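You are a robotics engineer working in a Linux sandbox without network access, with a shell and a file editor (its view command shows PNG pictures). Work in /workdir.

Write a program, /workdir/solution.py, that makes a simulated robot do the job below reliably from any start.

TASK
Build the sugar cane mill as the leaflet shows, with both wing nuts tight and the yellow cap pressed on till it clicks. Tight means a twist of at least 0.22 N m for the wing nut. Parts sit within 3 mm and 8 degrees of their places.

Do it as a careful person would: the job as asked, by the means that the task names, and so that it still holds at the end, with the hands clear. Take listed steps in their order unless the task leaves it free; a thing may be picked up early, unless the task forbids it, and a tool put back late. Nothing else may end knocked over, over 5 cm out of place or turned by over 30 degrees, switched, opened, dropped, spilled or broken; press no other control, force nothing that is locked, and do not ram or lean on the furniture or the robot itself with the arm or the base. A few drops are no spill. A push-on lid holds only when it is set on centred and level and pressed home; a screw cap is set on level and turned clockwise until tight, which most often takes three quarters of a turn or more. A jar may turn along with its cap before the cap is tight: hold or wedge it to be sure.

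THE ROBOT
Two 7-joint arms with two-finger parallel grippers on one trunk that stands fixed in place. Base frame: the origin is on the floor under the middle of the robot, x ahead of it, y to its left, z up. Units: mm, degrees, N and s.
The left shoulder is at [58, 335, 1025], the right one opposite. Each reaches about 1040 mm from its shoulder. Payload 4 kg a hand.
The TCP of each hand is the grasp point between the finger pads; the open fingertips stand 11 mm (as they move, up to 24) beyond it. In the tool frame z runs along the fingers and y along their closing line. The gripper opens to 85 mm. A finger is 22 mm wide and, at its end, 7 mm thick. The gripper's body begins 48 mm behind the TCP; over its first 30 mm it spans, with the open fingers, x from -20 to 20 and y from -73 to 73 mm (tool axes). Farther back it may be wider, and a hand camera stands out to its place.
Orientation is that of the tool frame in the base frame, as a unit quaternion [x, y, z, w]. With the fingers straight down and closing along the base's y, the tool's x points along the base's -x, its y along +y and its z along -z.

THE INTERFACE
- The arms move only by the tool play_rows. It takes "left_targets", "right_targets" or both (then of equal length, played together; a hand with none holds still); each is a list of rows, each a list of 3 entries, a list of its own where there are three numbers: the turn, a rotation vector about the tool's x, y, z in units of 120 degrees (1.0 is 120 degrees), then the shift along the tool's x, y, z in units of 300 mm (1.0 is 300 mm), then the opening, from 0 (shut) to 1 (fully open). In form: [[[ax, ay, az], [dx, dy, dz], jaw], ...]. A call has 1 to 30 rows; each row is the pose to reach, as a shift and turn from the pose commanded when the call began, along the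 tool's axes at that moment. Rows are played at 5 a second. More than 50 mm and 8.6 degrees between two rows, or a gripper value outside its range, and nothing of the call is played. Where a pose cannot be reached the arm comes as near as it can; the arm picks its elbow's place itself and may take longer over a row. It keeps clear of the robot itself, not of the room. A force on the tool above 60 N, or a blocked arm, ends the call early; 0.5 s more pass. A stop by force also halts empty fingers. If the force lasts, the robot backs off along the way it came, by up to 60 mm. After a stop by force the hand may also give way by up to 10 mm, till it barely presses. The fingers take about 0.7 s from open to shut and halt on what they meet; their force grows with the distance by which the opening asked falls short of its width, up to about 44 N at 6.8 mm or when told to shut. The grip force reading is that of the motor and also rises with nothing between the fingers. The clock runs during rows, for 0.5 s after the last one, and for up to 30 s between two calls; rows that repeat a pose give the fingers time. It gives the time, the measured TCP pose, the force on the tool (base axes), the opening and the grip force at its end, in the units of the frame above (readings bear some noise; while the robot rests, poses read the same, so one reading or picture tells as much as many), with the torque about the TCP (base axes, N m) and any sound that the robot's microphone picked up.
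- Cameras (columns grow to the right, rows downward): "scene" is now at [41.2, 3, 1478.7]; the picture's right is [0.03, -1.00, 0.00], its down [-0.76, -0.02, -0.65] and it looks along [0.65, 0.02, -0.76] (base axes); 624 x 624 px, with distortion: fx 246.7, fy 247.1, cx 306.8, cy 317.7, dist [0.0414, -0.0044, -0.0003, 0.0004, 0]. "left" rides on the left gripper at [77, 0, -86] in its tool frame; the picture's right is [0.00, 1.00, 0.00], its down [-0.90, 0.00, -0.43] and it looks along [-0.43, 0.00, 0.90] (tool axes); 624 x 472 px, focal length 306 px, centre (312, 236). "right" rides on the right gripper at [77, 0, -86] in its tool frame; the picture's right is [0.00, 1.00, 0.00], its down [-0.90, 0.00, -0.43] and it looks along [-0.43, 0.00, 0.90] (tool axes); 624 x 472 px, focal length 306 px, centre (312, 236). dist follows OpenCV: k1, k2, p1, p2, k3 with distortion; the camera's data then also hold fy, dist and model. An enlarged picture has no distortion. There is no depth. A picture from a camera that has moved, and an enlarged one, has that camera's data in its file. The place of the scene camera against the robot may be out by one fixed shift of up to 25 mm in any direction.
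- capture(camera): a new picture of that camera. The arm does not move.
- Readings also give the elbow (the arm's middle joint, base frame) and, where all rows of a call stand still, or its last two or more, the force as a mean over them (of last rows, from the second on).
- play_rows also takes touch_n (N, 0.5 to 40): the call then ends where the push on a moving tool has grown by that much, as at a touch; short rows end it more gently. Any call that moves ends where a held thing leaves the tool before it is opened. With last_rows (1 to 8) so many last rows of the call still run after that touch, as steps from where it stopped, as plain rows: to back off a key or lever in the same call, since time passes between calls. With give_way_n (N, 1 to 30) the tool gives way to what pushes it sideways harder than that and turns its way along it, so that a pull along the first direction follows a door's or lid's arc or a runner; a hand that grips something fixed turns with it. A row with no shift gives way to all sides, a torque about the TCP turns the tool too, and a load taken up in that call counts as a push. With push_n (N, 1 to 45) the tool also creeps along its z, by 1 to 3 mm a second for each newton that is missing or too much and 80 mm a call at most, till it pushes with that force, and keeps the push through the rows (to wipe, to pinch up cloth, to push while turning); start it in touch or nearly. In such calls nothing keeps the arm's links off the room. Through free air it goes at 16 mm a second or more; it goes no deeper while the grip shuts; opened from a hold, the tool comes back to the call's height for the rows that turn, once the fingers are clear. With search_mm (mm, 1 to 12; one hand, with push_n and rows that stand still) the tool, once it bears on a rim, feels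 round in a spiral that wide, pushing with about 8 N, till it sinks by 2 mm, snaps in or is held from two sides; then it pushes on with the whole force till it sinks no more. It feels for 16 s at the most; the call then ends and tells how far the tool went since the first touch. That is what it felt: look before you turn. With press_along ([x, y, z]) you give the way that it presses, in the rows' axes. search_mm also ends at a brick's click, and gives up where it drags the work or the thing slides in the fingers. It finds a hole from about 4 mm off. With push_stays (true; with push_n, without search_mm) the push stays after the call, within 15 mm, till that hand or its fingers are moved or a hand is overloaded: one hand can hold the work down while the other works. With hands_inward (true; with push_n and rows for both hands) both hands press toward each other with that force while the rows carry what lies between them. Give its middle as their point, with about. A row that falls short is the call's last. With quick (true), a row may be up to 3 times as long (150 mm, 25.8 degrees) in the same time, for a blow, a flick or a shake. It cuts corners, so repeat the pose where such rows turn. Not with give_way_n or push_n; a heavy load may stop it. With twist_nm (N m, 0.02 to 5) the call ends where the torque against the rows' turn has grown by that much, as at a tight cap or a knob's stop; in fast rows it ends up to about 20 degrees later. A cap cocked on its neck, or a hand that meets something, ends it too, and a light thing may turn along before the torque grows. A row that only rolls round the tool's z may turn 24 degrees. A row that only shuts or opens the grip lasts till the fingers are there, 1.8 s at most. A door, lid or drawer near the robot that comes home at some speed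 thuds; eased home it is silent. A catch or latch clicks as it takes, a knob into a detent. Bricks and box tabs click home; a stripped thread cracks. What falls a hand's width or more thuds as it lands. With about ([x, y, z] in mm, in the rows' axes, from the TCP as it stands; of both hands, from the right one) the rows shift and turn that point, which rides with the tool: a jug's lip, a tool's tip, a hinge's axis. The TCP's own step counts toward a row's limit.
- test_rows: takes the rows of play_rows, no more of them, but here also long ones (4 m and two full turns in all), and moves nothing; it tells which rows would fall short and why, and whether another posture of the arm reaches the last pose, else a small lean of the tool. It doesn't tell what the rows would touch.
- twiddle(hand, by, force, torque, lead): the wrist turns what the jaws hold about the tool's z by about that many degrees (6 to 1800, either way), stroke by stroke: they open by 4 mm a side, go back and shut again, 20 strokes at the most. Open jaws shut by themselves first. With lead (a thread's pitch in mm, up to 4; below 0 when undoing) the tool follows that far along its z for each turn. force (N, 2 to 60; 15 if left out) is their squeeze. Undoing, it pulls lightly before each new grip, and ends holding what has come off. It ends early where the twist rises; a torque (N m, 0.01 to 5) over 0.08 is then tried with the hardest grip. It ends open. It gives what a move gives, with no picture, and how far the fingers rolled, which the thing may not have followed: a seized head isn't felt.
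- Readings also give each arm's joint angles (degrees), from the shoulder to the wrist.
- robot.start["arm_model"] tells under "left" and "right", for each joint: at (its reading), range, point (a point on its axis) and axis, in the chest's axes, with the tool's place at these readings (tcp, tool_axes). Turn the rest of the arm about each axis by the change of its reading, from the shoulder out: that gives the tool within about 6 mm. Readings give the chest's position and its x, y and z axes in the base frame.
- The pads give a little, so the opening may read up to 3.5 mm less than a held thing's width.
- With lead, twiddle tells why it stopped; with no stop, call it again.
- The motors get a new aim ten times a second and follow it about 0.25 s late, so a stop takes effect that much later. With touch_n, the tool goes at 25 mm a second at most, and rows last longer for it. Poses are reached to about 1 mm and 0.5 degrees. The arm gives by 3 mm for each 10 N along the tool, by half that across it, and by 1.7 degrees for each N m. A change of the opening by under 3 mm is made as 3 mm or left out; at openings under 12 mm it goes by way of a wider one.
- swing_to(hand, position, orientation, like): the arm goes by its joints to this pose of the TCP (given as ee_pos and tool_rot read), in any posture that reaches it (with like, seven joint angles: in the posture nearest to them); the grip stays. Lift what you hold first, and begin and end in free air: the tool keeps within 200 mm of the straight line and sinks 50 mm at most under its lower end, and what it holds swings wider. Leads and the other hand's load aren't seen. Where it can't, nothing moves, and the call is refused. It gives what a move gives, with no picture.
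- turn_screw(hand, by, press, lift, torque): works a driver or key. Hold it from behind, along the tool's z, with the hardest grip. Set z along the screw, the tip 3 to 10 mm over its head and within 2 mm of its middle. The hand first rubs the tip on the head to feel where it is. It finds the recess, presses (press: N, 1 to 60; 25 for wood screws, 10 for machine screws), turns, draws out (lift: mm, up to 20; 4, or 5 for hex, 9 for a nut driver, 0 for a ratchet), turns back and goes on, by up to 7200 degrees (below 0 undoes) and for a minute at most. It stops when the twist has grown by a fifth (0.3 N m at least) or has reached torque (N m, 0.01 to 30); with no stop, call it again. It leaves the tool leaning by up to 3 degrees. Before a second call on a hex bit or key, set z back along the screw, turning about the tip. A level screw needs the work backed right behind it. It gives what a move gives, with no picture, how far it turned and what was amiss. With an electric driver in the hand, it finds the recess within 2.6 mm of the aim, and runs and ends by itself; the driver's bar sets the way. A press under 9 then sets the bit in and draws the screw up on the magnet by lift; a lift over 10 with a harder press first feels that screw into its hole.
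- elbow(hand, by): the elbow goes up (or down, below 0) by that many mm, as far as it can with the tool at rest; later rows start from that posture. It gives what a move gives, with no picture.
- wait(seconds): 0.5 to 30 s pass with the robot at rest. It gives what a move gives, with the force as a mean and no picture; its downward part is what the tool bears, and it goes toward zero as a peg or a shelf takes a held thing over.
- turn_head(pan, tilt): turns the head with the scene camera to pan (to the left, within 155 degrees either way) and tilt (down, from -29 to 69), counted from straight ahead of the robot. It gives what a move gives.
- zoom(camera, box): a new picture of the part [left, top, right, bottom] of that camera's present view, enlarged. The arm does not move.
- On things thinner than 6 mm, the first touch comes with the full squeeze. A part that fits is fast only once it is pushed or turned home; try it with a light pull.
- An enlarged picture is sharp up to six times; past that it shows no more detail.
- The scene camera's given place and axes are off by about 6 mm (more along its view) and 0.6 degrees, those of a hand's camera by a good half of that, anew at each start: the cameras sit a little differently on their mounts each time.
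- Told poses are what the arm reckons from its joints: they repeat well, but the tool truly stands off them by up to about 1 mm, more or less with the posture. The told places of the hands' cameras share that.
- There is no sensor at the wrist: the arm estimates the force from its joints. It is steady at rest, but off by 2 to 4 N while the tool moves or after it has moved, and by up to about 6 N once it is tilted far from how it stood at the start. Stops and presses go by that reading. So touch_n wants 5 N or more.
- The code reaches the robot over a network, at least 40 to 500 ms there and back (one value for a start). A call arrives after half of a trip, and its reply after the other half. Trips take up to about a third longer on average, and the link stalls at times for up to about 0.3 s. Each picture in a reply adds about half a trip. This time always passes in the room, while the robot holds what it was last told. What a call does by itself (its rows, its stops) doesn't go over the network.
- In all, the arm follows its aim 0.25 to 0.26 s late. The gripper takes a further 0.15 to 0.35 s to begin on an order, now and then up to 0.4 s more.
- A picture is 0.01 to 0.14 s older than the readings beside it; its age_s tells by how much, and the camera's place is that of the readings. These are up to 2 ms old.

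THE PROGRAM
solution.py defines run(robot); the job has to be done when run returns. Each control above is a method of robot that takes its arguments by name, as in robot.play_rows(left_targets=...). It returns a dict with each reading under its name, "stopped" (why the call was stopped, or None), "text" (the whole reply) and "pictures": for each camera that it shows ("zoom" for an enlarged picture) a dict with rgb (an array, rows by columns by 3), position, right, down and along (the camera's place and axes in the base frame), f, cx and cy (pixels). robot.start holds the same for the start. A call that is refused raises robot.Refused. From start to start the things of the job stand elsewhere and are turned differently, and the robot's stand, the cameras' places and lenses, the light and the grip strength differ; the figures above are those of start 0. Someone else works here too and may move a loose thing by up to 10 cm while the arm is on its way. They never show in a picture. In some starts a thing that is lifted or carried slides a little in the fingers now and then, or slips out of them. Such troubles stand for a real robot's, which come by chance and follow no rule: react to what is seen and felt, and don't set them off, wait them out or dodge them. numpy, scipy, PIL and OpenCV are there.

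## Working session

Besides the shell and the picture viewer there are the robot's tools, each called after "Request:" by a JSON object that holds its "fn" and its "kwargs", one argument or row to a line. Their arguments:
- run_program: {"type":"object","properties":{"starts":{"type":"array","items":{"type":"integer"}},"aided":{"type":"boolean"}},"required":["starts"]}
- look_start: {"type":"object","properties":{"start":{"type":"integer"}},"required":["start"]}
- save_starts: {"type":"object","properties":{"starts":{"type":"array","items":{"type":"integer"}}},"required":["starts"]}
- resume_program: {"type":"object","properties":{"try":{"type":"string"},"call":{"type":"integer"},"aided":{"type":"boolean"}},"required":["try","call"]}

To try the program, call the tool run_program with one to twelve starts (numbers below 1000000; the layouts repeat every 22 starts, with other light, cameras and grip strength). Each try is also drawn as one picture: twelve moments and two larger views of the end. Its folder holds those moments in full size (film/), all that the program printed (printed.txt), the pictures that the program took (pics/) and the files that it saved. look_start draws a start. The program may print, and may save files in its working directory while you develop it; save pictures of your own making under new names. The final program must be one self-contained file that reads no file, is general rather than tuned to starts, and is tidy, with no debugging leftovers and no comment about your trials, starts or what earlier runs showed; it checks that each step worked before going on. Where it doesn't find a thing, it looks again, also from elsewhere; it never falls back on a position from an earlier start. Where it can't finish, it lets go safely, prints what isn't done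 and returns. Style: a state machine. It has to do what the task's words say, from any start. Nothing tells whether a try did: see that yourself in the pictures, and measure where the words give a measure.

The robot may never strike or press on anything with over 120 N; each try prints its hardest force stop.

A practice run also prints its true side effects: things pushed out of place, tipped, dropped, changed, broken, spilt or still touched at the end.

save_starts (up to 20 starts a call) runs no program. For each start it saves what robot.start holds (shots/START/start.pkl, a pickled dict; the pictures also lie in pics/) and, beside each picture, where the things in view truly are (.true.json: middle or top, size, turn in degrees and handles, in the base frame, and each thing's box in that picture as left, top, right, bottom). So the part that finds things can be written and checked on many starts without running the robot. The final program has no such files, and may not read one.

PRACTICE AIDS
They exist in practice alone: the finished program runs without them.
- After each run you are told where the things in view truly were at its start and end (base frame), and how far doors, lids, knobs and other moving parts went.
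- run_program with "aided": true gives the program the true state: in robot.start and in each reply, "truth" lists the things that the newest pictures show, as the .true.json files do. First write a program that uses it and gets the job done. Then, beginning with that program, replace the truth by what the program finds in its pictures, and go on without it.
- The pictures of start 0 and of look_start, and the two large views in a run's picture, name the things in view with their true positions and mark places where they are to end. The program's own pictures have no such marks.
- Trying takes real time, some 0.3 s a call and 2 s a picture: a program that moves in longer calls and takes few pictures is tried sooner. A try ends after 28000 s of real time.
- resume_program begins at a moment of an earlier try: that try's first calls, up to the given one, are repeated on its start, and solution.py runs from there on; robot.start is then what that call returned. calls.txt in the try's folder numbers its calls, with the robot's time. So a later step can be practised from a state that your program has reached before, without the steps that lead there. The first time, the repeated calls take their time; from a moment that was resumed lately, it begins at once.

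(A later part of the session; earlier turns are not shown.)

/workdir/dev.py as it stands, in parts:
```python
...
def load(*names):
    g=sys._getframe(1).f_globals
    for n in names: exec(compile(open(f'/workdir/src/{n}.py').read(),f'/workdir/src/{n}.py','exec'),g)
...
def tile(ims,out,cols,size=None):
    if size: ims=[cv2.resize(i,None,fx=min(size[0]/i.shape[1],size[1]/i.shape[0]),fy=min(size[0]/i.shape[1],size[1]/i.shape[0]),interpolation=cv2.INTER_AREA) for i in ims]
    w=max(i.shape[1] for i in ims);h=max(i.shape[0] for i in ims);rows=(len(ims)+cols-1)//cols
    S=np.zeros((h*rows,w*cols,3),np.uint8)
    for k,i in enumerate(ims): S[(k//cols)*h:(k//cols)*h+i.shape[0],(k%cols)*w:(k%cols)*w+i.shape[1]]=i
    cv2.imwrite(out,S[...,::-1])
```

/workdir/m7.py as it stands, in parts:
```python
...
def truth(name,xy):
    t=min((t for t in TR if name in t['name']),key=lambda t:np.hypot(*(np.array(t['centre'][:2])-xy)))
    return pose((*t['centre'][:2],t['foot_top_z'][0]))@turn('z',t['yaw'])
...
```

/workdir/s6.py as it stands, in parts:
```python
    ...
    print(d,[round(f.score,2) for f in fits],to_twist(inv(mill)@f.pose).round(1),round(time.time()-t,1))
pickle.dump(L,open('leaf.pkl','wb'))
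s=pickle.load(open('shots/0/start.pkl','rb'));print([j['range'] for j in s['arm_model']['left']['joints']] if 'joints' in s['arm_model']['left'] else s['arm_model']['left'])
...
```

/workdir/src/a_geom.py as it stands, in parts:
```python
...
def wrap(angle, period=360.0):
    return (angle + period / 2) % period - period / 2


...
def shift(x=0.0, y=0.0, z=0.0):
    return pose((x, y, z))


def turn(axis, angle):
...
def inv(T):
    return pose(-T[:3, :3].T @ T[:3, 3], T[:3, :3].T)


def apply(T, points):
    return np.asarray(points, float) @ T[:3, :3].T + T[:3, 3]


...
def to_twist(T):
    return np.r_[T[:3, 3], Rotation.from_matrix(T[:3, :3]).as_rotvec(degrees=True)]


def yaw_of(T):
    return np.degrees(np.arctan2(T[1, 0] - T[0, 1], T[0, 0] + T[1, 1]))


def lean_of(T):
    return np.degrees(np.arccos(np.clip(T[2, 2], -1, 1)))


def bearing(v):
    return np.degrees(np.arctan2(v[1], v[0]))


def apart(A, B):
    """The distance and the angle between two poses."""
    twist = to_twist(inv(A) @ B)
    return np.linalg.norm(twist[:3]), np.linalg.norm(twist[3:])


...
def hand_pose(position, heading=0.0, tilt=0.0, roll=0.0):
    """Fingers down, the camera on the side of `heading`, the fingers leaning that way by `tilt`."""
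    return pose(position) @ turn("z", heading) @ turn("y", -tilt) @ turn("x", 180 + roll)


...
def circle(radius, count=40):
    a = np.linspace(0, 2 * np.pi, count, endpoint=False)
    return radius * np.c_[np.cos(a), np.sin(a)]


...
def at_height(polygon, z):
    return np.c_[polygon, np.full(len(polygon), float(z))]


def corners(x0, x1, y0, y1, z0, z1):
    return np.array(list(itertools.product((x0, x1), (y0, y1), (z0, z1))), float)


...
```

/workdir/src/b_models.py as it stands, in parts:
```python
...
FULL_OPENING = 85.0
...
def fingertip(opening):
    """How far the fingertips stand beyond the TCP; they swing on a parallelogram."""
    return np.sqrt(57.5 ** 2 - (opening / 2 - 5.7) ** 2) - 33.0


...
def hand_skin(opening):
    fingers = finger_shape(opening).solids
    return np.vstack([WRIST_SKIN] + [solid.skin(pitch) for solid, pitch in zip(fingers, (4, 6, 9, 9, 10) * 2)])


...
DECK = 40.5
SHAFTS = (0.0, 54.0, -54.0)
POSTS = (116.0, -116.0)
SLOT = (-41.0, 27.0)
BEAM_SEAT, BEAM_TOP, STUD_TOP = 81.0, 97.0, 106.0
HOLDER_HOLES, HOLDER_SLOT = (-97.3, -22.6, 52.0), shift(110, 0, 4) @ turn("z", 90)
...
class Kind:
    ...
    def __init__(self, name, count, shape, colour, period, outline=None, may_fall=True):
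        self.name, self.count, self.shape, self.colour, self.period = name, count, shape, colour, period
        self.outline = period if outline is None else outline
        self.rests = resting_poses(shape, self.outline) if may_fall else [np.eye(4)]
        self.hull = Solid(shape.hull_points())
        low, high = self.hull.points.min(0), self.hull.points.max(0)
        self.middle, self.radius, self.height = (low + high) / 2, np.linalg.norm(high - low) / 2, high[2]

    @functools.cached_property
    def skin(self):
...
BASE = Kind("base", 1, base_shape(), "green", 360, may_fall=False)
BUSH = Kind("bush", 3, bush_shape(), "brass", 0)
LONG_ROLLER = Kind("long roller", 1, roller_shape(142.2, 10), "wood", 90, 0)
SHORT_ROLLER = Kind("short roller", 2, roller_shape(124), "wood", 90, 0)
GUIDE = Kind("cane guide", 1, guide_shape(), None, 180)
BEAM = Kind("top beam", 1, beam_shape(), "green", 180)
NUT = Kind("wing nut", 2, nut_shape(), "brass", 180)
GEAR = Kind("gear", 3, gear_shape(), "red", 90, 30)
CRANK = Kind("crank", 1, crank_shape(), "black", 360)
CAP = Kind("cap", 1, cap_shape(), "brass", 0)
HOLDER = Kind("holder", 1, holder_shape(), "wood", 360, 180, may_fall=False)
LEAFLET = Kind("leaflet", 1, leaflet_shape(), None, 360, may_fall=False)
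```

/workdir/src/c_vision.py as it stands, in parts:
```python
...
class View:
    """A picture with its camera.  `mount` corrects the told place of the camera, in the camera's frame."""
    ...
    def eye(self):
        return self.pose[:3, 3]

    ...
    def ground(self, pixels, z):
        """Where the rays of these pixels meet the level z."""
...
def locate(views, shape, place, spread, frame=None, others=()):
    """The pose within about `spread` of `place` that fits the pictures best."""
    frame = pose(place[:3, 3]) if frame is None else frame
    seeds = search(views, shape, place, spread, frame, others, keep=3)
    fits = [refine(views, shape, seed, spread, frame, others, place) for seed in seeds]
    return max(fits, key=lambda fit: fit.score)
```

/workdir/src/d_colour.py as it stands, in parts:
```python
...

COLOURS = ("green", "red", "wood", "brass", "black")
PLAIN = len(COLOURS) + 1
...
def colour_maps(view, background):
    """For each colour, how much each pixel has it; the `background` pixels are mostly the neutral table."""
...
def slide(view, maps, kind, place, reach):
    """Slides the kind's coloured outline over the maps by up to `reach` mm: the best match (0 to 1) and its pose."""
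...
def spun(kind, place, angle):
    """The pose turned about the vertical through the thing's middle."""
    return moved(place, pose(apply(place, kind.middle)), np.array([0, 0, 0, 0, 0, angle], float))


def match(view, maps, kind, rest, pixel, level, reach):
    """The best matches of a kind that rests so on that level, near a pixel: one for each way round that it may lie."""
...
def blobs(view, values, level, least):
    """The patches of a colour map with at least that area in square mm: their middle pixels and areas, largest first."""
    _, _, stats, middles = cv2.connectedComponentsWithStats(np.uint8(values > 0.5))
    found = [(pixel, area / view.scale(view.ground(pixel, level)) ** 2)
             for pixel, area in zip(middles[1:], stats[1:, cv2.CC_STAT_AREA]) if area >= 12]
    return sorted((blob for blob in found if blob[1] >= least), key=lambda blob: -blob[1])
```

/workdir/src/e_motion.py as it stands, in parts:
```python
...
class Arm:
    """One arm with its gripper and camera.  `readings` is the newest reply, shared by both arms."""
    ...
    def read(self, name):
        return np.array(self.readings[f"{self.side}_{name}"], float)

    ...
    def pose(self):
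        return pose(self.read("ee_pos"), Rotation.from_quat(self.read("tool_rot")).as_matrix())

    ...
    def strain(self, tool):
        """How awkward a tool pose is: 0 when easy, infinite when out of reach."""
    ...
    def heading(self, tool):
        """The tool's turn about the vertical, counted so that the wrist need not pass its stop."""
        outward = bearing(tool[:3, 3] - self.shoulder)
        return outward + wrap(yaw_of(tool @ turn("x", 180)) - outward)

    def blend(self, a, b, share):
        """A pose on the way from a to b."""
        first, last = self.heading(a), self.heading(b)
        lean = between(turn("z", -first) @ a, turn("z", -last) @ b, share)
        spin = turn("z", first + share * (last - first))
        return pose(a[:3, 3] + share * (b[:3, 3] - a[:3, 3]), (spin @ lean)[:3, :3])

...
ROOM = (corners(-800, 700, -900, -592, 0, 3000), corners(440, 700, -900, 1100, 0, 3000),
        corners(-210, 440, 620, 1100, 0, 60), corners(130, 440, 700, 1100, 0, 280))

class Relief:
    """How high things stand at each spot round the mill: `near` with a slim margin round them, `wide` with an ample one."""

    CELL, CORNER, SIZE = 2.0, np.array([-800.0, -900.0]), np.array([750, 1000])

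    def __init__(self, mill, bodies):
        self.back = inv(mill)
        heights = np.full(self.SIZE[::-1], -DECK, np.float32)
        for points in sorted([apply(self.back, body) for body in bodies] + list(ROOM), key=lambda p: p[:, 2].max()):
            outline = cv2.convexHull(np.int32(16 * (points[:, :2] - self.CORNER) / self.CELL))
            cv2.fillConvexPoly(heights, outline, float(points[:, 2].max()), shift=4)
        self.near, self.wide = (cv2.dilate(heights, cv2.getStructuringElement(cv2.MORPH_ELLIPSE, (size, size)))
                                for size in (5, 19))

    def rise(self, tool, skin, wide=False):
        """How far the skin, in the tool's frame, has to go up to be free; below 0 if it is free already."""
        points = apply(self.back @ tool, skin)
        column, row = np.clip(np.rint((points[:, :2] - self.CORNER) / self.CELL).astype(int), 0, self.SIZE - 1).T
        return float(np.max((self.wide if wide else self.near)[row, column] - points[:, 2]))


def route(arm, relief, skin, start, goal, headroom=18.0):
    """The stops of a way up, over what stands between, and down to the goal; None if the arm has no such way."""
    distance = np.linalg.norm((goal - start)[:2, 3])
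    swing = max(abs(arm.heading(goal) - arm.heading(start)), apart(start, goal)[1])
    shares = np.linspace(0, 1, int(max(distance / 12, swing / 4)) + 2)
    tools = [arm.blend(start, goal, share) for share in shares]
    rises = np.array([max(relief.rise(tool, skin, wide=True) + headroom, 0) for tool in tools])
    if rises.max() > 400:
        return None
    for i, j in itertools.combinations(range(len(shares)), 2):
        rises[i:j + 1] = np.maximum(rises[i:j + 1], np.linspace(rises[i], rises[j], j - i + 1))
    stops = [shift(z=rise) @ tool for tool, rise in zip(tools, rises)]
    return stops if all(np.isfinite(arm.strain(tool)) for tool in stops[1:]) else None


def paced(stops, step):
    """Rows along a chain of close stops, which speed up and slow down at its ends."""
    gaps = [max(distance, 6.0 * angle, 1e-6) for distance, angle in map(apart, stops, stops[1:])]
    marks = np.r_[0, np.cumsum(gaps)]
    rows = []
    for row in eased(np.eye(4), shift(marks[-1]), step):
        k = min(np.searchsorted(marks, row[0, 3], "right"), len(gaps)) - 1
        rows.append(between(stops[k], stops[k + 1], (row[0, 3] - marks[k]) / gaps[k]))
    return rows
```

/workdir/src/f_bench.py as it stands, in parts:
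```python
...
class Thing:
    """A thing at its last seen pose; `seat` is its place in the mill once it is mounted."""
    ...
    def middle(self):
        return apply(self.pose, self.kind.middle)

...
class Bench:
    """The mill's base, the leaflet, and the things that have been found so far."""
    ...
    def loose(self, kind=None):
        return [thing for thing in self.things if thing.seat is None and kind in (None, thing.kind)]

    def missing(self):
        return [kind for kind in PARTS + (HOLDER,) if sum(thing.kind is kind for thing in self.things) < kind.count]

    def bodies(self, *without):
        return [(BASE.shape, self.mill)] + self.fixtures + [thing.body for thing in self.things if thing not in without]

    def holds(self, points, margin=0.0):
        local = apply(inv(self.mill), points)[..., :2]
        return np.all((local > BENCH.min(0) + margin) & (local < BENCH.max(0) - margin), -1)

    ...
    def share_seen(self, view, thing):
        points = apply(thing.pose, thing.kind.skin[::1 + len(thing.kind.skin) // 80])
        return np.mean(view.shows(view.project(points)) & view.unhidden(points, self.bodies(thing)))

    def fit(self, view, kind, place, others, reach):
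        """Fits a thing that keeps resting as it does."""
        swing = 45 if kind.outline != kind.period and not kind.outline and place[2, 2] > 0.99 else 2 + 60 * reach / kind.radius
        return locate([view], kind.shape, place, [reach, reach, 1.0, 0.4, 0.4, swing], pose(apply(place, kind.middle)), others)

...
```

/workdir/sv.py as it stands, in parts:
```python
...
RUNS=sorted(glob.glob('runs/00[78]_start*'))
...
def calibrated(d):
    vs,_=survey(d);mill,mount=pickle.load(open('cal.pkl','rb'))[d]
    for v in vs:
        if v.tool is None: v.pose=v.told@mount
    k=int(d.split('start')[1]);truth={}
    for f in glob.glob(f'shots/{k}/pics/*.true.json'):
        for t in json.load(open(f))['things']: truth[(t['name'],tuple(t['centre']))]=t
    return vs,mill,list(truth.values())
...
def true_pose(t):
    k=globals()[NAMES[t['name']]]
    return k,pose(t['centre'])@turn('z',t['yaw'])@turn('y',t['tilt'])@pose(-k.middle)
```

```bash
cd /workdir && python - <<'E'
s=open('src/e_motion.py').read()
a=s.index('class Relief:');b=s.index('def paced')
s=s[:a]+'''class Relief:
    """How high things stand at each spot round the mill."""

    CORNER, EXTENT = np.array([-800.0, -900.0]), np.array([1500, 2000])

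    def __init__(self, mill, bodies):
        self.back, self.maps = inv(mill), {}
        self.bodies = sorted([apply(self.back, body) for body in bodies] + list(ROOM), key=lambda p: p[:, 2].max())

    def heights(self, margin):
        """The size of a cell, and the map with everything widened by the margin."""
        if margin not in self.maps:
            cell = max(1.0, margin / 4)
            heights = np.full(np.int32(self.EXTENT[::-1] / cell), -DECK, np.float32)
            for points in self.bodies:
                outline = cv2.convexHull(np.int32(16 * (points[:, :2] - self.CORNER) / cell))
                cv2.fillConvexPoly(heights, outline, float(points[:, 2].max()), shift=4)
            size = 2 * int(margin / cell) + 1
            self.maps[margin] = cell, cv2.dilate(heights, cv2.getStructuringElement(cv2.MORPH_ELLIPSE, (size, size)))
        return self.maps[margin]

    def rise(self, tool, skin, margin=18):
        """How far the skin, in the tool's frame, has to go up to be free; below 0 if it is free already."""
        cell, heights = self.heights(margin)
        points = apply(self.back @ tool, skin)
        column, row = np.clip(np.rint((points[:, :2] - self.CORNER) / cell).astype(int), 0, np.array(heights.shape[::-1]) - 1).T
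        return float(np.max(heights[row, column] - points[:, 2]))


def route(arm, relief, skin, start, goal, headroom=16.0):
    """The stops of a way up, over what stands between, and above the goal; None if the arm has no such way."""
    distance = np.linalg.norm((goal - start)[:2, 3])
    swing = max(abs(arm.heading(goal) - arm.heading(start)), apart(start, goal)[1])
    shares = np.linspace(0, 1, int(max(distance / 12, swing / 4)) + 2)
    tools = [arm.blend(start, goal, share) for share in shares]
    rises = np.array([max(relief.rise(tool, skin) + headroom, 0) for tool in tools])
    if rises.max() > 400:
        return None
    for i, j in itertools.combinations(range(len(shares)), 2):
        rises[i:j + 1] = np.maximum(rises[i:j + 1], np.linspace(rises[i], rises[j], j - i + 1))
    stops = [shift(z=rise) @ tool for tool, rise in zip(tools, rises)]
    return stops if all(np.isfinite(arm.strain(tool)) for tool in stops[rises[0] < 5:]) else None


'''.replace("stops[rises[0] < 5:]","stops[int(rises[0] < 5):]")+s[b:]
open('src/e_motion.py','w').write(s)

s=open('src/f_bench.py').read()
a=s.index('    def fit(self')
s=s[:a]+'''    def relief(self, *without, roaming=0):
        """The relief without these things; loose ones count as if they might have strayed by `roaming` mm."""
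        solids = [apply(place, solid.points) for shape, place in self.bodies(*without) for solid in shape.solids]
        for thing in self.loose() if roaming else ():
            if thing not in without:
                points = apply(thing.pose, thing.kind.hull.points)
                solids.append(np.vstack([points + step for step in at_height(circle(roaming, 8), 0)]))
        return Relief(self.mill, solids)

    def fit(self, view, kind, place, others, reach):
        """Fits a thing that keeps resting as it does."""
        swing = 2 + 60 * reach / kind.radius
        if kind.outline != kind.period and not kind.outline and place[2, 2] > 0.99:
            swing = kind.period / 2
        return locate([view], kind.shape, place, [reach, reach, 1.0, 0.3, 0.3, swing], pose(apply(place, kind.middle)), others)

    def identify(self, view, maps, pixel, kinds, others):
        """Which of these kinds, in which pose, makes the patch of colour at this pixel; None if none does."""
        guesses = [(score + 0.1 * (rest[2, 2] > 0.99), kind, place) for kind in kinds for rest in kind.rests
                   for score, place in match(view, maps, kind, rest, pixel, self.level, 0.6 * kind.radius)]
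        guesses.sort(key=lambda guess: -guess[0])
        best, found = 60.0, None
        for score, kind, place in guesses[:6]:
            if score > max(0.4, guesses[0][0] - 0.25) and self.holds(apply(place, kind.middle)):
                fit = self.fit(view, kind, place, others, 3.0)
                evidence = fit.evidence * (1.25 if place[2, 2] > 0.99 else 1.0)
                if fit.score > 0.66 and evidence > best:
                    best, found = evidence, Thing(kind, fit.pose)
        return found

    def confirm(self, view, maps, thing):
        """Whether a thing is still where it was; its pose is brought up to date."""
        colour, place = slide(view, maps, thing.kind, thing.pose, 10)
        fit = self.fit(view, thing.kind, place if colour > 0.6 else thing.pose, self.bodies(thing), 3 if colour > 0.6 else 8)
        if fit.score > 0.62:
            thing.pose = fit.pose
        return fit.score > 0.62 or colour > 0.7

    def scan(self, view):
        """Checks the loose things in view, forgets those that have gone, and looks for the missing ones."""
        maps = self.maps(view, self.bodies(*self.loose()))
        for thing in self.loose():
            if self.share_seen(view, thing) > 0.6 and not self.confirm(view, maps, thing):
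                self.things.remove(thing)
        for colour in COLOURS:
            tried = []
            while kinds := [kind for kind in self.missing() if kind.colour == colour]:
                maps = self.maps(view, self.bodies())
                least = min(kind.patch for kind in kinds)
                for pixel, _ in blobs(view, maps[colour], self.level + 15, least)[:8]:
                    if all(np.linalg.norm(pixel - other) > 6 for other in tried):
                        tried.append(pixel)
                        if thing := self.identify(view, maps, pixel, kinds, self.bodies()):
                            self.things.append(thing)
                            break
                else:
                    break
        for holder in self.loose(HOLDER) if GUIDE in self.missing() else ():
            fit = self.fit(view, GUIDE, holder.pose @ HOLDER_SLOT, self.bodies(), 3.0)
            if fit.score > 0.62 and fit.evidence > 40:
                self.things.append(Thing(GUIDE, fit.pose))
'''
open('src/f_bench.py','w').write(s)
s=open('src/d_colour.py').read()
s=s.replace('COLOURS = ("green", "red", "wood", "brass", "black")','COLOURS = ("green", "red", "black", "wood", "brass")')
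open('src/d_colour.py','w').write(s)
s=open('src/b_models.py').read()
s=s.replace('''np.linalg.norm(high - low) / 2, high[2]
''','''np.linalg.norm(high - low) / 2, high[2]
        self.patch = 0.1 * sum(solid.volume for solid in shape.solids if solid.colour == colour) ** (2 / 3) + 60
''')
open('src/b_models.py','w').write(s)
E
cat > s7.py <<'E'
from sv import *
load('f_bench')
import time
L=pickle.load(open('leaf.pkl','rb'))
def report(B,T):
    out=[];used=set()
    for t in B.things:
        i=min(range(len(T)),key=lambda i:np.linalg.norm(apply(T[i][1],T[i][0].middle)-t.middle));k,p=T[i];e=np.linalg.norm(apply(p,k.middle)-t.middle)
        a=abs(wrap(yaw_of(t.pose)-yaw_of(p),k.period)) if k.period and p[2,2]>0.9 else 0
        if t.kind is HOLDER and not any(k is HOLDER for k,p in T): continue
        if k is not t.kind or e>4 or abs(lean_of(p)-lean_of(t.pose))%180>5 or a>6: out.append(f'{t.kind.name}/{k.name} {e:.0f}mm lean{lean_of(t.pose):.0f} yaw{a:.0f}')
    return out,[k.name for k in B.missing()]
for d in RUNS[int(sys.argv[1]):int(sys.argv[2])]:
    vs,mill,tr=calibrated(d);B=Bench(shift(*mill[:3,3])@turn('z',yaw_of(mill)));B.fixtures=[(LEAFLET.shape,shift(z=-3.7)@L[d])]
    T=[true_pose(t) for t in tr];print(d)
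    for v in (vs[3],vs[4],vs[6],vs[5],vs[7]):
        t=time.time();B.scan(v);print('  ',v.tag,len(B.things),*report(B,T),round(time.time()-t,1))
E
export OMP_NUM_THREADS=1 OPENBLAS_NUM_THREADS=1; (python s7.py 0 4 > o1.txt 2>&1 &  python s7.py 4 8 > o2.txt 2>&1; wait); cat o1.txt o2.txt
```

```text
runs/007_start16
   stile 9 [] ['long roller', 'short roller', 'cane guide', 'wing nut', 'holder'] 24.9
   stile 10 [] ['long roller', 'short roller', 'cane guide', 'wing nut', 'holder'] 7.2
   base 11 ['short roller/short roller 4mm lean0 yaw36'] ['long roller', 'short roller', 'cane guide', 'wing nut', 'holder'] 6.6
   tile 15 ['short roller/short roller 5mm lean0 yaw1', 'long roller/holder 202mm lean0 yaw57'] ['short roller'] 6.1
   tile 15 ['cap/cap 4mm lean0 yaw0', 'short roller/short roller 5mm lean0 yaw1', 'long roller/holder 202mm lean0 yaw57'] ['short roller'] 5.0
runs/007_start6
   stile 8 ['cap/gear 208mm lean0 yaw23'] ['bush', 'long roller', 'short roller', 'cane guide', 'wing nut', 'crank', 'holder'] 21.4
   stile 15 ['cap/gear 208mm lean0 yaw23'] ['crank'] 13.9
   base 16 ['cap/gear 208mm lean0 yaw23', 'short roller/short roller 2mm lean0 yaw18', 'short roller/short roller 2mm lean0 yaw17'] [] 4.5
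   tile 16 ['cap/gear 208mm lean0 yaw23'] [] 4.8
   tile 16 ['cap/gear 209mm lean0 yaw23'] [] 4.8
runs/008_start0
   stile 8 [] ['bush', 'long roller', 'short roller', 'cane guide', 'wing nut', 'holder'] 22.3
   stile 16 ['long roller/long roller 2mm lean0 yaw31'] [] 15.6
   base 16 [] [] 1.8
   tile 16 [] [] 4.4
   tile 16 ['top beam/top beam 4mm lean0 yaw0'] [] 5.0
runs/008_start10
   stile 8 [] ['bush', 'long roller', 'short roller', 'cane guide', 'wing nut', 'holder'] 21.3
   stile 16 [] [] 14.3
   base 16 [] [] 1.8
   tile 16 [] [] 4.1
   tile 16 [] [] 4.4
runs/008_start15
   stile 8 [] ['bush', 'long roller', 'short roller', 'cane guide', 'wing nut', 'holder'] 22.0
   stile 16 [] [] 16.3
   base 16 ['short roller/short roller 3mm lean0 yaw16'] [] 2.0
   tile 16 ['short roller/short roller 2mm lean0 yaw14'] [] 4.4
   tile 16 ['short roller/short roller 2mm lean0 yaw14'] [] 5.3
runs/008_start2
   stile 9 [] ['bush', 'long roller', 'short roller', 'cane guide', 'wing nut', 'holder'] 23.7
   stile 16 [] [] 18.6
   base 16 [] [] 1.7
   tile 16 ['short roller/short roller 2mm lean0 yaw32', 'short roller/short roller 2mm lean0 yaw6'] [] 4.5
   tile 16 ['short roller/short roller 2mm lean0 yaw32', 'short roller/short roller 2mm lean0 yaw6'] [] 4.9
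runs/008_start3
   stile 6 [] ['bush', 'long roller', 'short roller', 'cane guide', 'top beam', 'wing nut', 'gear', 'holder'] 16.3
   stile 16 ['long roller/long roller 2mm lean0 yaw6'] [] 17.3
   base 16 ['long roller/long roller 2mm lean0 yaw6'] [] 2.5
   tile 16 [] [] 5.1
   tile 16 [] [] 4.4
runs/008_start5
   stile 7 [] ['bush', 'long roller', 'short roller', 'cane guide', 'wing nut', 'crank', 'holder'] 20.7
   stile 15 [] ['long roller'] 15.7
   base 15 [] ['long roller'] 2.1
   tile 16 [] [] 5.2
   tile 16 [] [] 4.3
```

```bash
cd /workdir && cat > src/g_plan.py <<'E'


# ------------------------------------------------------------------ grips, seats and plans

ALL_ROUND, BOTH_WAYS = range(0, 360, 15), (0, 180)
TILTS = (0, 10, 20, 30, 45, 60, 75, 90, -10, -20, -30, -45)
HOVER = 55.0


class Grip:
    """Fingers across a part's axis at the height z.  Their tips reach `depth` past that point, but stay above `floor`."""

    def __init__(self, z, width, depth, floor, headings=ALL_ROUND, tilts=TILTS, rolls=(0,), cost=0.0):
        self.z, self.width, self.depth, self.floor, self.cost = z, width, depth, floor, cost
        self.ways = list(itertools.product(tilts, headings, rolls))

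    @functools.lru_cache(maxsize=None)
    def tool(self, tilt, heading, roll=0):
        """The tool's pose in the part's frame."""
        tip = fingertip(self.width)
        aside = np.clip(tilt / 9, -5, 5) if self.z - self.floor < 7 else 0.0
        tool = hand_pose((0, 0, self.z), heading, tilt, roll) @ shift(aside, 0, self.depth - tip)
        pads = apply(tool, corners(-6.5, 6.5, -self.width / 2, self.width / 2, tip - 30, tip - 4.5))
        return shift(z=max(0.0, self.floor + 4.5 - pads[:, 2].min())) @ tool


ROLLER_GRIPS = [Grip(95, 14, 6, 88.5, tilts=(0, 10, 20, 30, -10, -20)),
                Grip(55, 50, 12, 25, tilts=(30, 45, 60, 75, 90, -45, -60, -75, -90), cost=2.0)]
GRIPS = {BUSH: [Grip(14.5, 30, 3.2, 11.3)],
         LONG_ROLLER: ROLLER_GRIPS,
         SHORT_ROLLER: ROLLER_GRIPS,
         GUIDE: [Grip(62, 8, 14, 40, BOTH_WAYS), Grip(44, 64, 3, 20, (90, 270), cost=6.0)],
         BEAM: [Grip(8, 42, 6, 2, BOTH_WAYS, (0, 10, 20, 30, 40, -10, -20, -30), (0, 6, -6, 12, -12))],
         NUT: [Grip(6, 18, 4.3, 1.7, BOTH_WAYS)],
         GEAR: [Grip(16, 26, 4.5, 11.5)],
         CRANK: [Grip(8, 26, 6.3, 1.7, (0, 15, 30, 150, 165, 180, 195, 210, 330, 345))],
         CAP: [Grip(8, 24, 5, 3)]}


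class Seat:
    """A place in the mill.  A part is clear of it `entry` mm higher up; `period` is the part's freedom to turn there."""

    def __init__(self, step, kind, place, entry, period, steepest=90):
        self.step, self.kind, self.pose, self.entry, self.period, self.steepest = step, kind, place, entry, period, steepest


def leaflet_seats():
    across = turn("z", 90)
    return ([Seat(2, BUSH, shift(0, y, -10), 10, 15) for y in SHAFTS]
            + [Seat(3, SHORT_ROLLER if y else LONG_ROLLER, shift(0, y, -6.6), 15.6, 15) for y in SHAFTS]
            + [Seat(4, GUIDE, shift(*SLOT) @ across, 10, 180),
               Seat(5, BEAM, shift(z=BEAM_SEAT) @ across, 64.6, 180)]
            + [Seat(6, NUT, shift(0, y, BEAM_TOP), STUD_TOP - BEAM_TOP, 15, steepest=0) for y in POSTS]
            + [Seat(7.5 if y else 7, GEAR, shift(0, y, BEAM_TOP) @ turn("z", 15 * bool(y)), 20.5 if y else 48.6, 90)
               for y in SHAFTS]
            + [Seat(8, CRANK, shift(z=119), 26.6, 360),
               Seat(9, CAP, shift(z=135.5), 10.1, 15)])


class Hold:
    """A way for an arm to have its fingers round a part at some place."""

    def __init__(self, arm, grip, way, tool, opening, cost):
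        self.arm, self.grip, self.tool, self.opening, self.cost = arm, grip, tool, opening, cost
        self.tilt, self.heading, self.roll = way


def holds(arms, relief, kind, place, lift, picking):
    """All holds that are in reach, also `lift` mm higher up, and leave the open fingers room."""
    found = []
    gaps = ((16, 5, 0), (16, 3, 0.6), (11, 2, 2), (8, 1, 5)) if picking else ((10, 4, 0), (10, 2, 1.5), (7, 1, 4))
    for grip in GRIPS[kind]:
        for way in grip.ways:
            tool = place @ grip.tool(*way)
            if tool[2, 2] > 0.05 or abs(tool[2, 1]) > 0.25 or way[2] and not picking:
                continue
            strains = [(arm, 0.5 * (arm.strain(tool) + arm.strain(shift(z=lift) @ tool))) for arm in arms]
            strains = [(arm, strain) for arm, strain in strains if np.isfinite(strain)]
            for gap, margin, tightness in gaps if strains else ():
                opening = min(round(grip.width + gap), FULL_OPENING)
                if relief.rise(tool, hand_skin(opening), margin) < -0.5:
                    cost = grip.cost / 2 + tightness + (lean_of(-tool) / 40) ** 2 + (way[2] / 6) ** 2
                    found += [Hold(arm, grip, way, tool, opening, cost + strain) for arm, strain in strains]
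                    break
    return found


class Plan:
    """One arm takes a thing and puts it down: in its seat, or else somewhere better."""

    def __init__(self, thing, pick, put, seat):
        self.thing, self.pick, self.put, self.seat, self.arm = thing, pick, put, seat, pick.arm
        self.held = inv(pick.grip.tool(pick.tilt, pick.heading))
        self.goal = put.tool @ self.held
        self.entry = seat.entry if seat else 0.0
        self.cost = pick.cost + put.cost + 0.5 * self.arm.parked + (self.arm.heading(pick.tool) - self.arm.heading(put.tool)) ** 2 / 2e4

    @property
    def skin(self):
        return np.r_[hand_skin(round(self.pick.grip.width)), apply(self.held, self.thing.kind.skin)]


def pairings(thing, picks, puts, period, seat=None):
    """The cheapest plan for each arm, grip and tilt."""
    best = {}
    for put in puts:
        key = put.arm, put.grip, put.tilt, put.heading % period
        if key not in best or put.cost < best[key].cost:
            best[key] = put
    plans = {}
    for pick in sorted(picks, key=lambda pick: pick.cost):
        key = pick.arm, pick.grip, pick.tilt, pick.heading % period
        if key in best:
            plans.setdefault(key, Plan(thing, pick, best[key], seat))
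    return list(plans.values())


class Planner:
    """Chooses which part goes next, with which arm and grip, and by way of which stop if it needs one."""

    def __init__(self, arms, bench):
        self.arms, self.bench = arms, bench

    def puts(self, seat, thing):
        found = holds(self.arms, self.bench.relief(thing), seat.kind, self.bench.mill @ seat.pose, seat.entry + 15, False)
        return [hold for hold in found if abs(hold.tilt) <= seat.steepest]

    def picks(self, thing):
        return holds(self.arms, self.bench.relief(), thing.kind, thing.pose, HOVER, True)

    def cheapest(self, plans):
        """The cheapest of the plans that has a way from the pick to the put."""
        reliefs = {}
        for plan in sorted(plans, key=lambda plan: plan.cost)[:40]:
            relief = reliefs.setdefault(plan.thing, None) or self.bench.relief(plan.thing)
            reliefs[plan.thing] = relief
            if route(plan.arm, relief, plan.skin, plan.pick.tool, plan.put.tool):
                return plan
        return None

    def direct(self, things, seats):
        plans = []
        for thing in things:
            picks = self.picks(thing)
            for seat in seats:
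                if seat.kind is thing.kind and picks:
                    plans += pairings(thing, picks, self.puts(seat, thing), seat.period, seat)
        return self.cheapest(plans)
E
cat > p1.py <<'E'
from sv import *
load('f_bench','g_plan')
import time
def layout(k):
    s=pickle.load(open(f'shots/{k}/start.pkl','rb'));truth={}
    for f in glob.glob(f'shots/{k}/pics/*.true.json'):
        for t in json.load(open(f))['things']: truth[(t['name'],tuple(t['centre']))]=t
    v=View(s['pictures']['scene']);g=v.ground(v.pixels,740);r=np.hypot(g[...,0],g[...,1]);near=(r<1000)&(r>400)&(g[...,0]>100)
    cal=pickle.load(open('cal.pkl','rb'));c=[m for d,(m,_) in cal.items() if d.endswith(f'start{k}')]
    if c: b=c[0]
    else:
        maps={c:m*near for c,m in colour_maps(v,near).items()}
        b=max([m for p,a in blobs(v,maps['green'],760,4000)[:4] for m in match(v,maps,BASE,np.eye(4),p,760,90)],key=lambda r:r[0])[1]
        if abs(wrap(yaw_of(b)-bearing(b[:3,3])))>90: b=slide(v,maps,BASE,spun(BASE,b,180),30)[1]
        # remove the camera's shift by the gears
        gs=[t['centre'] for t in truth.values() if 'gear' in t['name']];bl=[v.ground(p,728) for p,a in blobs(v,maps['red'],728,800)]
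        off=[min((np.array(q)-x for x in bl),key=np.linalg.norm) for q in gs];off=np.median([o for o in off if np.linalg.norm(o)<50],0)
        b=shift(*(b[:2,3]+off[:2]),760.5)@turn('z',45*round(yaw_of(b)/45))
    B=Bench(shift(*b[:2,3],760.5)@turn('z',yaw_of(b)));B.fixtures=[(LEAFLET.shape,B.mill@shift(235,0,-DECK))]
    for t in truth.values():
        kd,p=true_pose(t);B.things.append(Thing(kd,p))
    if HOLDER in B.missing():
        g=B.loose(GUIDE)[0].pose;B.things.append(Thing(HOLDER,shift(*g[:2,3],720)@turn('z',wrap(yaw_of(g)-yaw_of(b),180)+yaw_of(b)-90)@shift(-110)))
    return B,[Arm(None,h,s) for h in('left','right')]
if __name__=='__main__':
  for k in map(int,sys.argv[1:]):
    t0=time.time();B,arms=layout(k);P=Planner(arms,B);seats=leaflet_seats();out=[]
    while seats:
        now=[s for s in seats if s.step==seats[0].step];th=[t for t in B.loose() if t.kind in[s.kind for s in now]]
        ly=[t for t in th if t.pose[2,2]<0.9];p=(P.direct(ly,now) if ly else None) or P.direct(th,now)
        if p: out.append(f"{p.thing.kind.name.split()[-1][:3]}:{p.arm.side[0]}{p.pick.tilt}{'r%d'%p.pick.roll if p.pick.roll else ''}"+(f'({p.cost:.0f})' if p.cost>4 else ''));t,s=p.thing,p.seat
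        else:
            s=now[0];t=([t for t in th if t.kind is s.kind]or[Thing(s.kind,np.eye(4))])[0];out.append(f'FAIL-{s.kind.name}{t.middle.round() if t in th else "?"}p{len(P.picks(t))}')
            if t not in B.things: B.things.append(t)
        t.seat=s;t.pose=B.mill@s.pose;seats.remove(s)
    print(k,B.mill[:2,3].round(),' '.join(out),round(time.time()-t0))
E
export OMP_NUM_THREADS=1 OPENBLAS_NUM_THREADS=1; (python p1.py 0 1 2 3 4 5 6 7 8 9 > o1.txt 2>&1 &  python p1.py 10 11 12 13 14 15 16 17 18 19 > o2.txt 2>&1; wait); cat o1.txt o2.txt
```

```text
0 [690.  40.] bus:r10 bus:l20 bus:r30 rol:l10 rol:l10 rol:l10 gui:l0(5) FAIL-top beam[821. -51. 728.]p0 nut:l0 FAIL-wing nut[675. 332. 730.]p15 gea:l20 gea:r10 gea:r30 cra:l10(8) cap:r20 5
1 [646.  43.] bus:r0 bus:r10 bus:l10 rol:l0 rol:l10 rol:l20 gui:l0(5) bea:l0 nut:l0 FAIL-wing nut[724. 247. 730.]p17 gea:r10 gea:r10 gea:r10 cra:r10 cap:r20 6
2 [640.  39.] bus:l0 bus:l10 bus:r10 rol:l60(7) rol:l20 rol:l20 gui:l0(4) bea:l0r6 nut:l0 FAIL-wing nut[764. 268. 730.]p12 gea:r10 gea:r10 gea:r10 cra:r10 cap:r10 4
3 [640. -12.] bus:r0 bus:r0 bus:l10 rol:l0 rol:l10 rol:l10 gui:l0(4) bea:r30 nut:r0 nut:l0 gea:r10 gea:r0 gea:r10 cra:r-10 cap:r20 5
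4 [642.  38.] bus:r0 bus:l10 bus:l20 rol:l0 rol:l0 rol:l10 gui:l0(4) bea:l0 nut:l0 FAIL-wing nut[725. 580. 730.]p6 gea:r10 gea:r10 gea:r20 cra:r10 cap:r20 6
5 [640.  90.] bus:r10 bus:l10 bus:l10 rol:l60(8) rol:l10 rol:l10 gui:l0(4) bea:l0 nut:l0 nut:l0 gea:l20 gea:r10 gea:r20 FAIL-crank[571. 135. 755.]p0 cap:l10 4
6 [ 639. -262.] bus:r0 bus:r0 bus:r20 rol:r0 rol:r10 rol:r10 gui:r0(5) bea:r-10 nut:r0 FAIL-wing nut[779. -54. 730.]p5 gea:r0 gea:r0 gea:r20 FAIL-crank[ 719. -332.  755.]p0 FAIL-cap?p0 4
7 [651. -59.] bus:r0 bus:r10 bus:l10 rol:l10 rol:r20 rol:l30 gui:l0(4) bea:r0 nut:l0 FAIL-wing nut[729. 185. 730.]p11 gea:r10 gea:r0 gea:r10 cra:r0 cap:r10 5
8 [645.  33.] bus:r0 bus:r10 bus:l10 rol:l0 rol:l0 rol:l10 gui:l0(4) FAIL-top beam[527. -36. 728.]p0 nut:l0 FAIL-wing nut[780.  81. 730.]p5 gea:r10 gea:r10 gea:l10 cra:r30(5) cap:r10 6
9 [648.  -8.] bus:r0 bus:r0 bus:l20 rol:l0 rol:l10 rol:l10 gui:l0(4) bea:r10 nut:l0 nut:r0 gea:l10 gea:r10 gea:l10 cra:r20 cap:r20 6
10 [642. -59.] bus:r0 bus:r0 bus:l20 rol:l-60(7) rol:l10 rol:l20 gui:l0(4) bea:r10 nut:l0 FAIL-wing nut[457. 309. 730.]p26 gea:r0 gea:r0 gea:r10 cra:r0 cap:r0 5
11 [647. -56.] bus:r0 bus:r0 bus:l0 rol:l10 rol:l10 rol:l20 gui:l0(4) bea:r10 nut:l0 FAIL-wing nut[814. 370. 730.]p3 gea:r10 gea:r0 gea:r10 cra:r0 cap:r0 5
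12 [645.  38.] bus:r10 bus:l0 bus:l20 rol:l0 rol:l10 rol:l10 gui:l0(4) bea:l0 nut:l0 FAIL-wing nut[728. 121. 730.]p0 gea:r10 gea:r10 gea:r10 cra:r-10 cap:r10 5
13 [643.  46.] bus:r10 bus:l10 bus:l20 rol:l0 rol:l0 rol:l10 gui:l0(5) bea:l0 FAIL-wing nut[760. 122. 730.]p0 FAIL-wing nut[853. 276. 730.]p5 gea:r10 gea:r10 gea:l20 cra:r-10 cap:r10 5
14 [659. -16.] bus:r0 bus:r0 bus:l10 rol:r0 rol:l10 rol:l20 gui:l0(4) FAIL-top beam[760.  24. 728.]p0 nut:l0 FAIL-wing nut[846. 273. 730.]p7 gea:r10 gea:r0 gea:r20 cra:l10 cap:r10 5
15 [640. -59.] bus:l0 bus:r0 bus:r0 rol:l10 rol:l10 rol:l10 gui:l0(4) bea:r0 FAIL-wing nut[897. 154. 730.]p0 FAIL-wing nut[830. 257. 730.]p9 gea:r0 gea:r0 gea:r0 cra:r10(4) cap:r0 4
16 [565. 480.] bus:l0 bus:l0 bus:l0 rol:l0 rol:l0 FAIL-long roller?p0 gui:l0(5) bea:l-10r6 nut:l0 nut:l0 gea:l10 gea:l10 gea:l30 cra:l-10 cap:l-45(5) 4
17 [644.  43.] bus:r0 bus:l0 bus:r10 rol:l0 rol:l0 rol:l10 gui:l0(4) bea:l0 nut:l0 FAIL-wing nut[792. 190. 730.]p3 gea:r10 gea:r10 gea:r-20 cra:l10 cap:r10 6
18 [645.  89.] bus:l0 bus:l10 bus:l0 rol:l0 rol:l10 rol:l10 gui:l0(4) bea:l0r6 nut:l0 FAIL-wing nut[729. 170. 730.]p0 gea:l10 gea:r10 gea:r20 cra:l0 cap:r20 5
19 [644.  85.] bus:l0 bus:r10 bus:r20 rol:l0 rol:l0 rol:l10 gui:l0(4) bea:l0 nut:l0 FAIL-wing nut[778. 126. 730.]p2 gea:r10 gea:r10 gea:l10 cra:l10 cap:r20 6
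```

```bash
cd /workdir && sed -i "s|b=shift(\*(b\[:2,3\]+off\[:2\]),760.5)|b=shift(640,round((b[1,3]+off[1]+10)/50)*50-10,760.5)|" p1.py && cat > p2.py <<'E'
from p1 import *
ims=[]
L=pickle.load(open('leaf.pkl','rb'))
for k,c in [(0,(821,-51)),(5,(571,135)),(6,(719,-332)),(8,(527,-36)),(12,(728,121)),(13,(760,122)),(14,(760,24)),(18,(729,170))]:
    B,arms=layout(k);t=min(B.things,key=lambda t:np.linalg.norm(t.middle[:2]-c))
    for d in L:
        if d.endswith(f'start{k}'): B.fixtures=[(LEAFLET.shape,L[d])]
    print(k,t.kind.name,to_twist(inv(B.mill)@t.pose).round(),len(Planner(arms,B).picks(t)))
    R=B.relief();cell,h=R.heights(1);m=apply(R.back,t.middle);x,y=np.int32(m[:2]-R.CORNER)
    im=cv2.applyColorMap(np.uint8(np.clip((h[y-200:y+200,x-200:x+200]+45)*1.7,0,255)),cv2.COLORMAP_TURBO)[...,::-1].transpose(1,0,2)[::-1,::-1].copy();cv2.putText(im,str(k),(5,20),0,.7,(255,255,255));ims.append(im)
tile(ims,'v/s.png',4)
E
python p2.py
```

```text
0 top beam [131. -91. -40.   0.   0.  96.] 0
5 crank [-60.   3. -40.   0.   0. 102.] 0
6 crank [ 54. -36. -40.   0.   0. -52.] 0
8 top beam [-113.  -76.  -40.    0.    0.   97.] 0
12 wing nut [ 88.  81. -40.   0.   0. -39.] 0
13 wing nut [ 120.   82.  -40.   -0.   -0. -100.] 0
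14 top beam [120.  34. -40.   0.   0.  99.] 2
18 wing nut [ 89.  80. -40.   0.   0. 126.] 0
```

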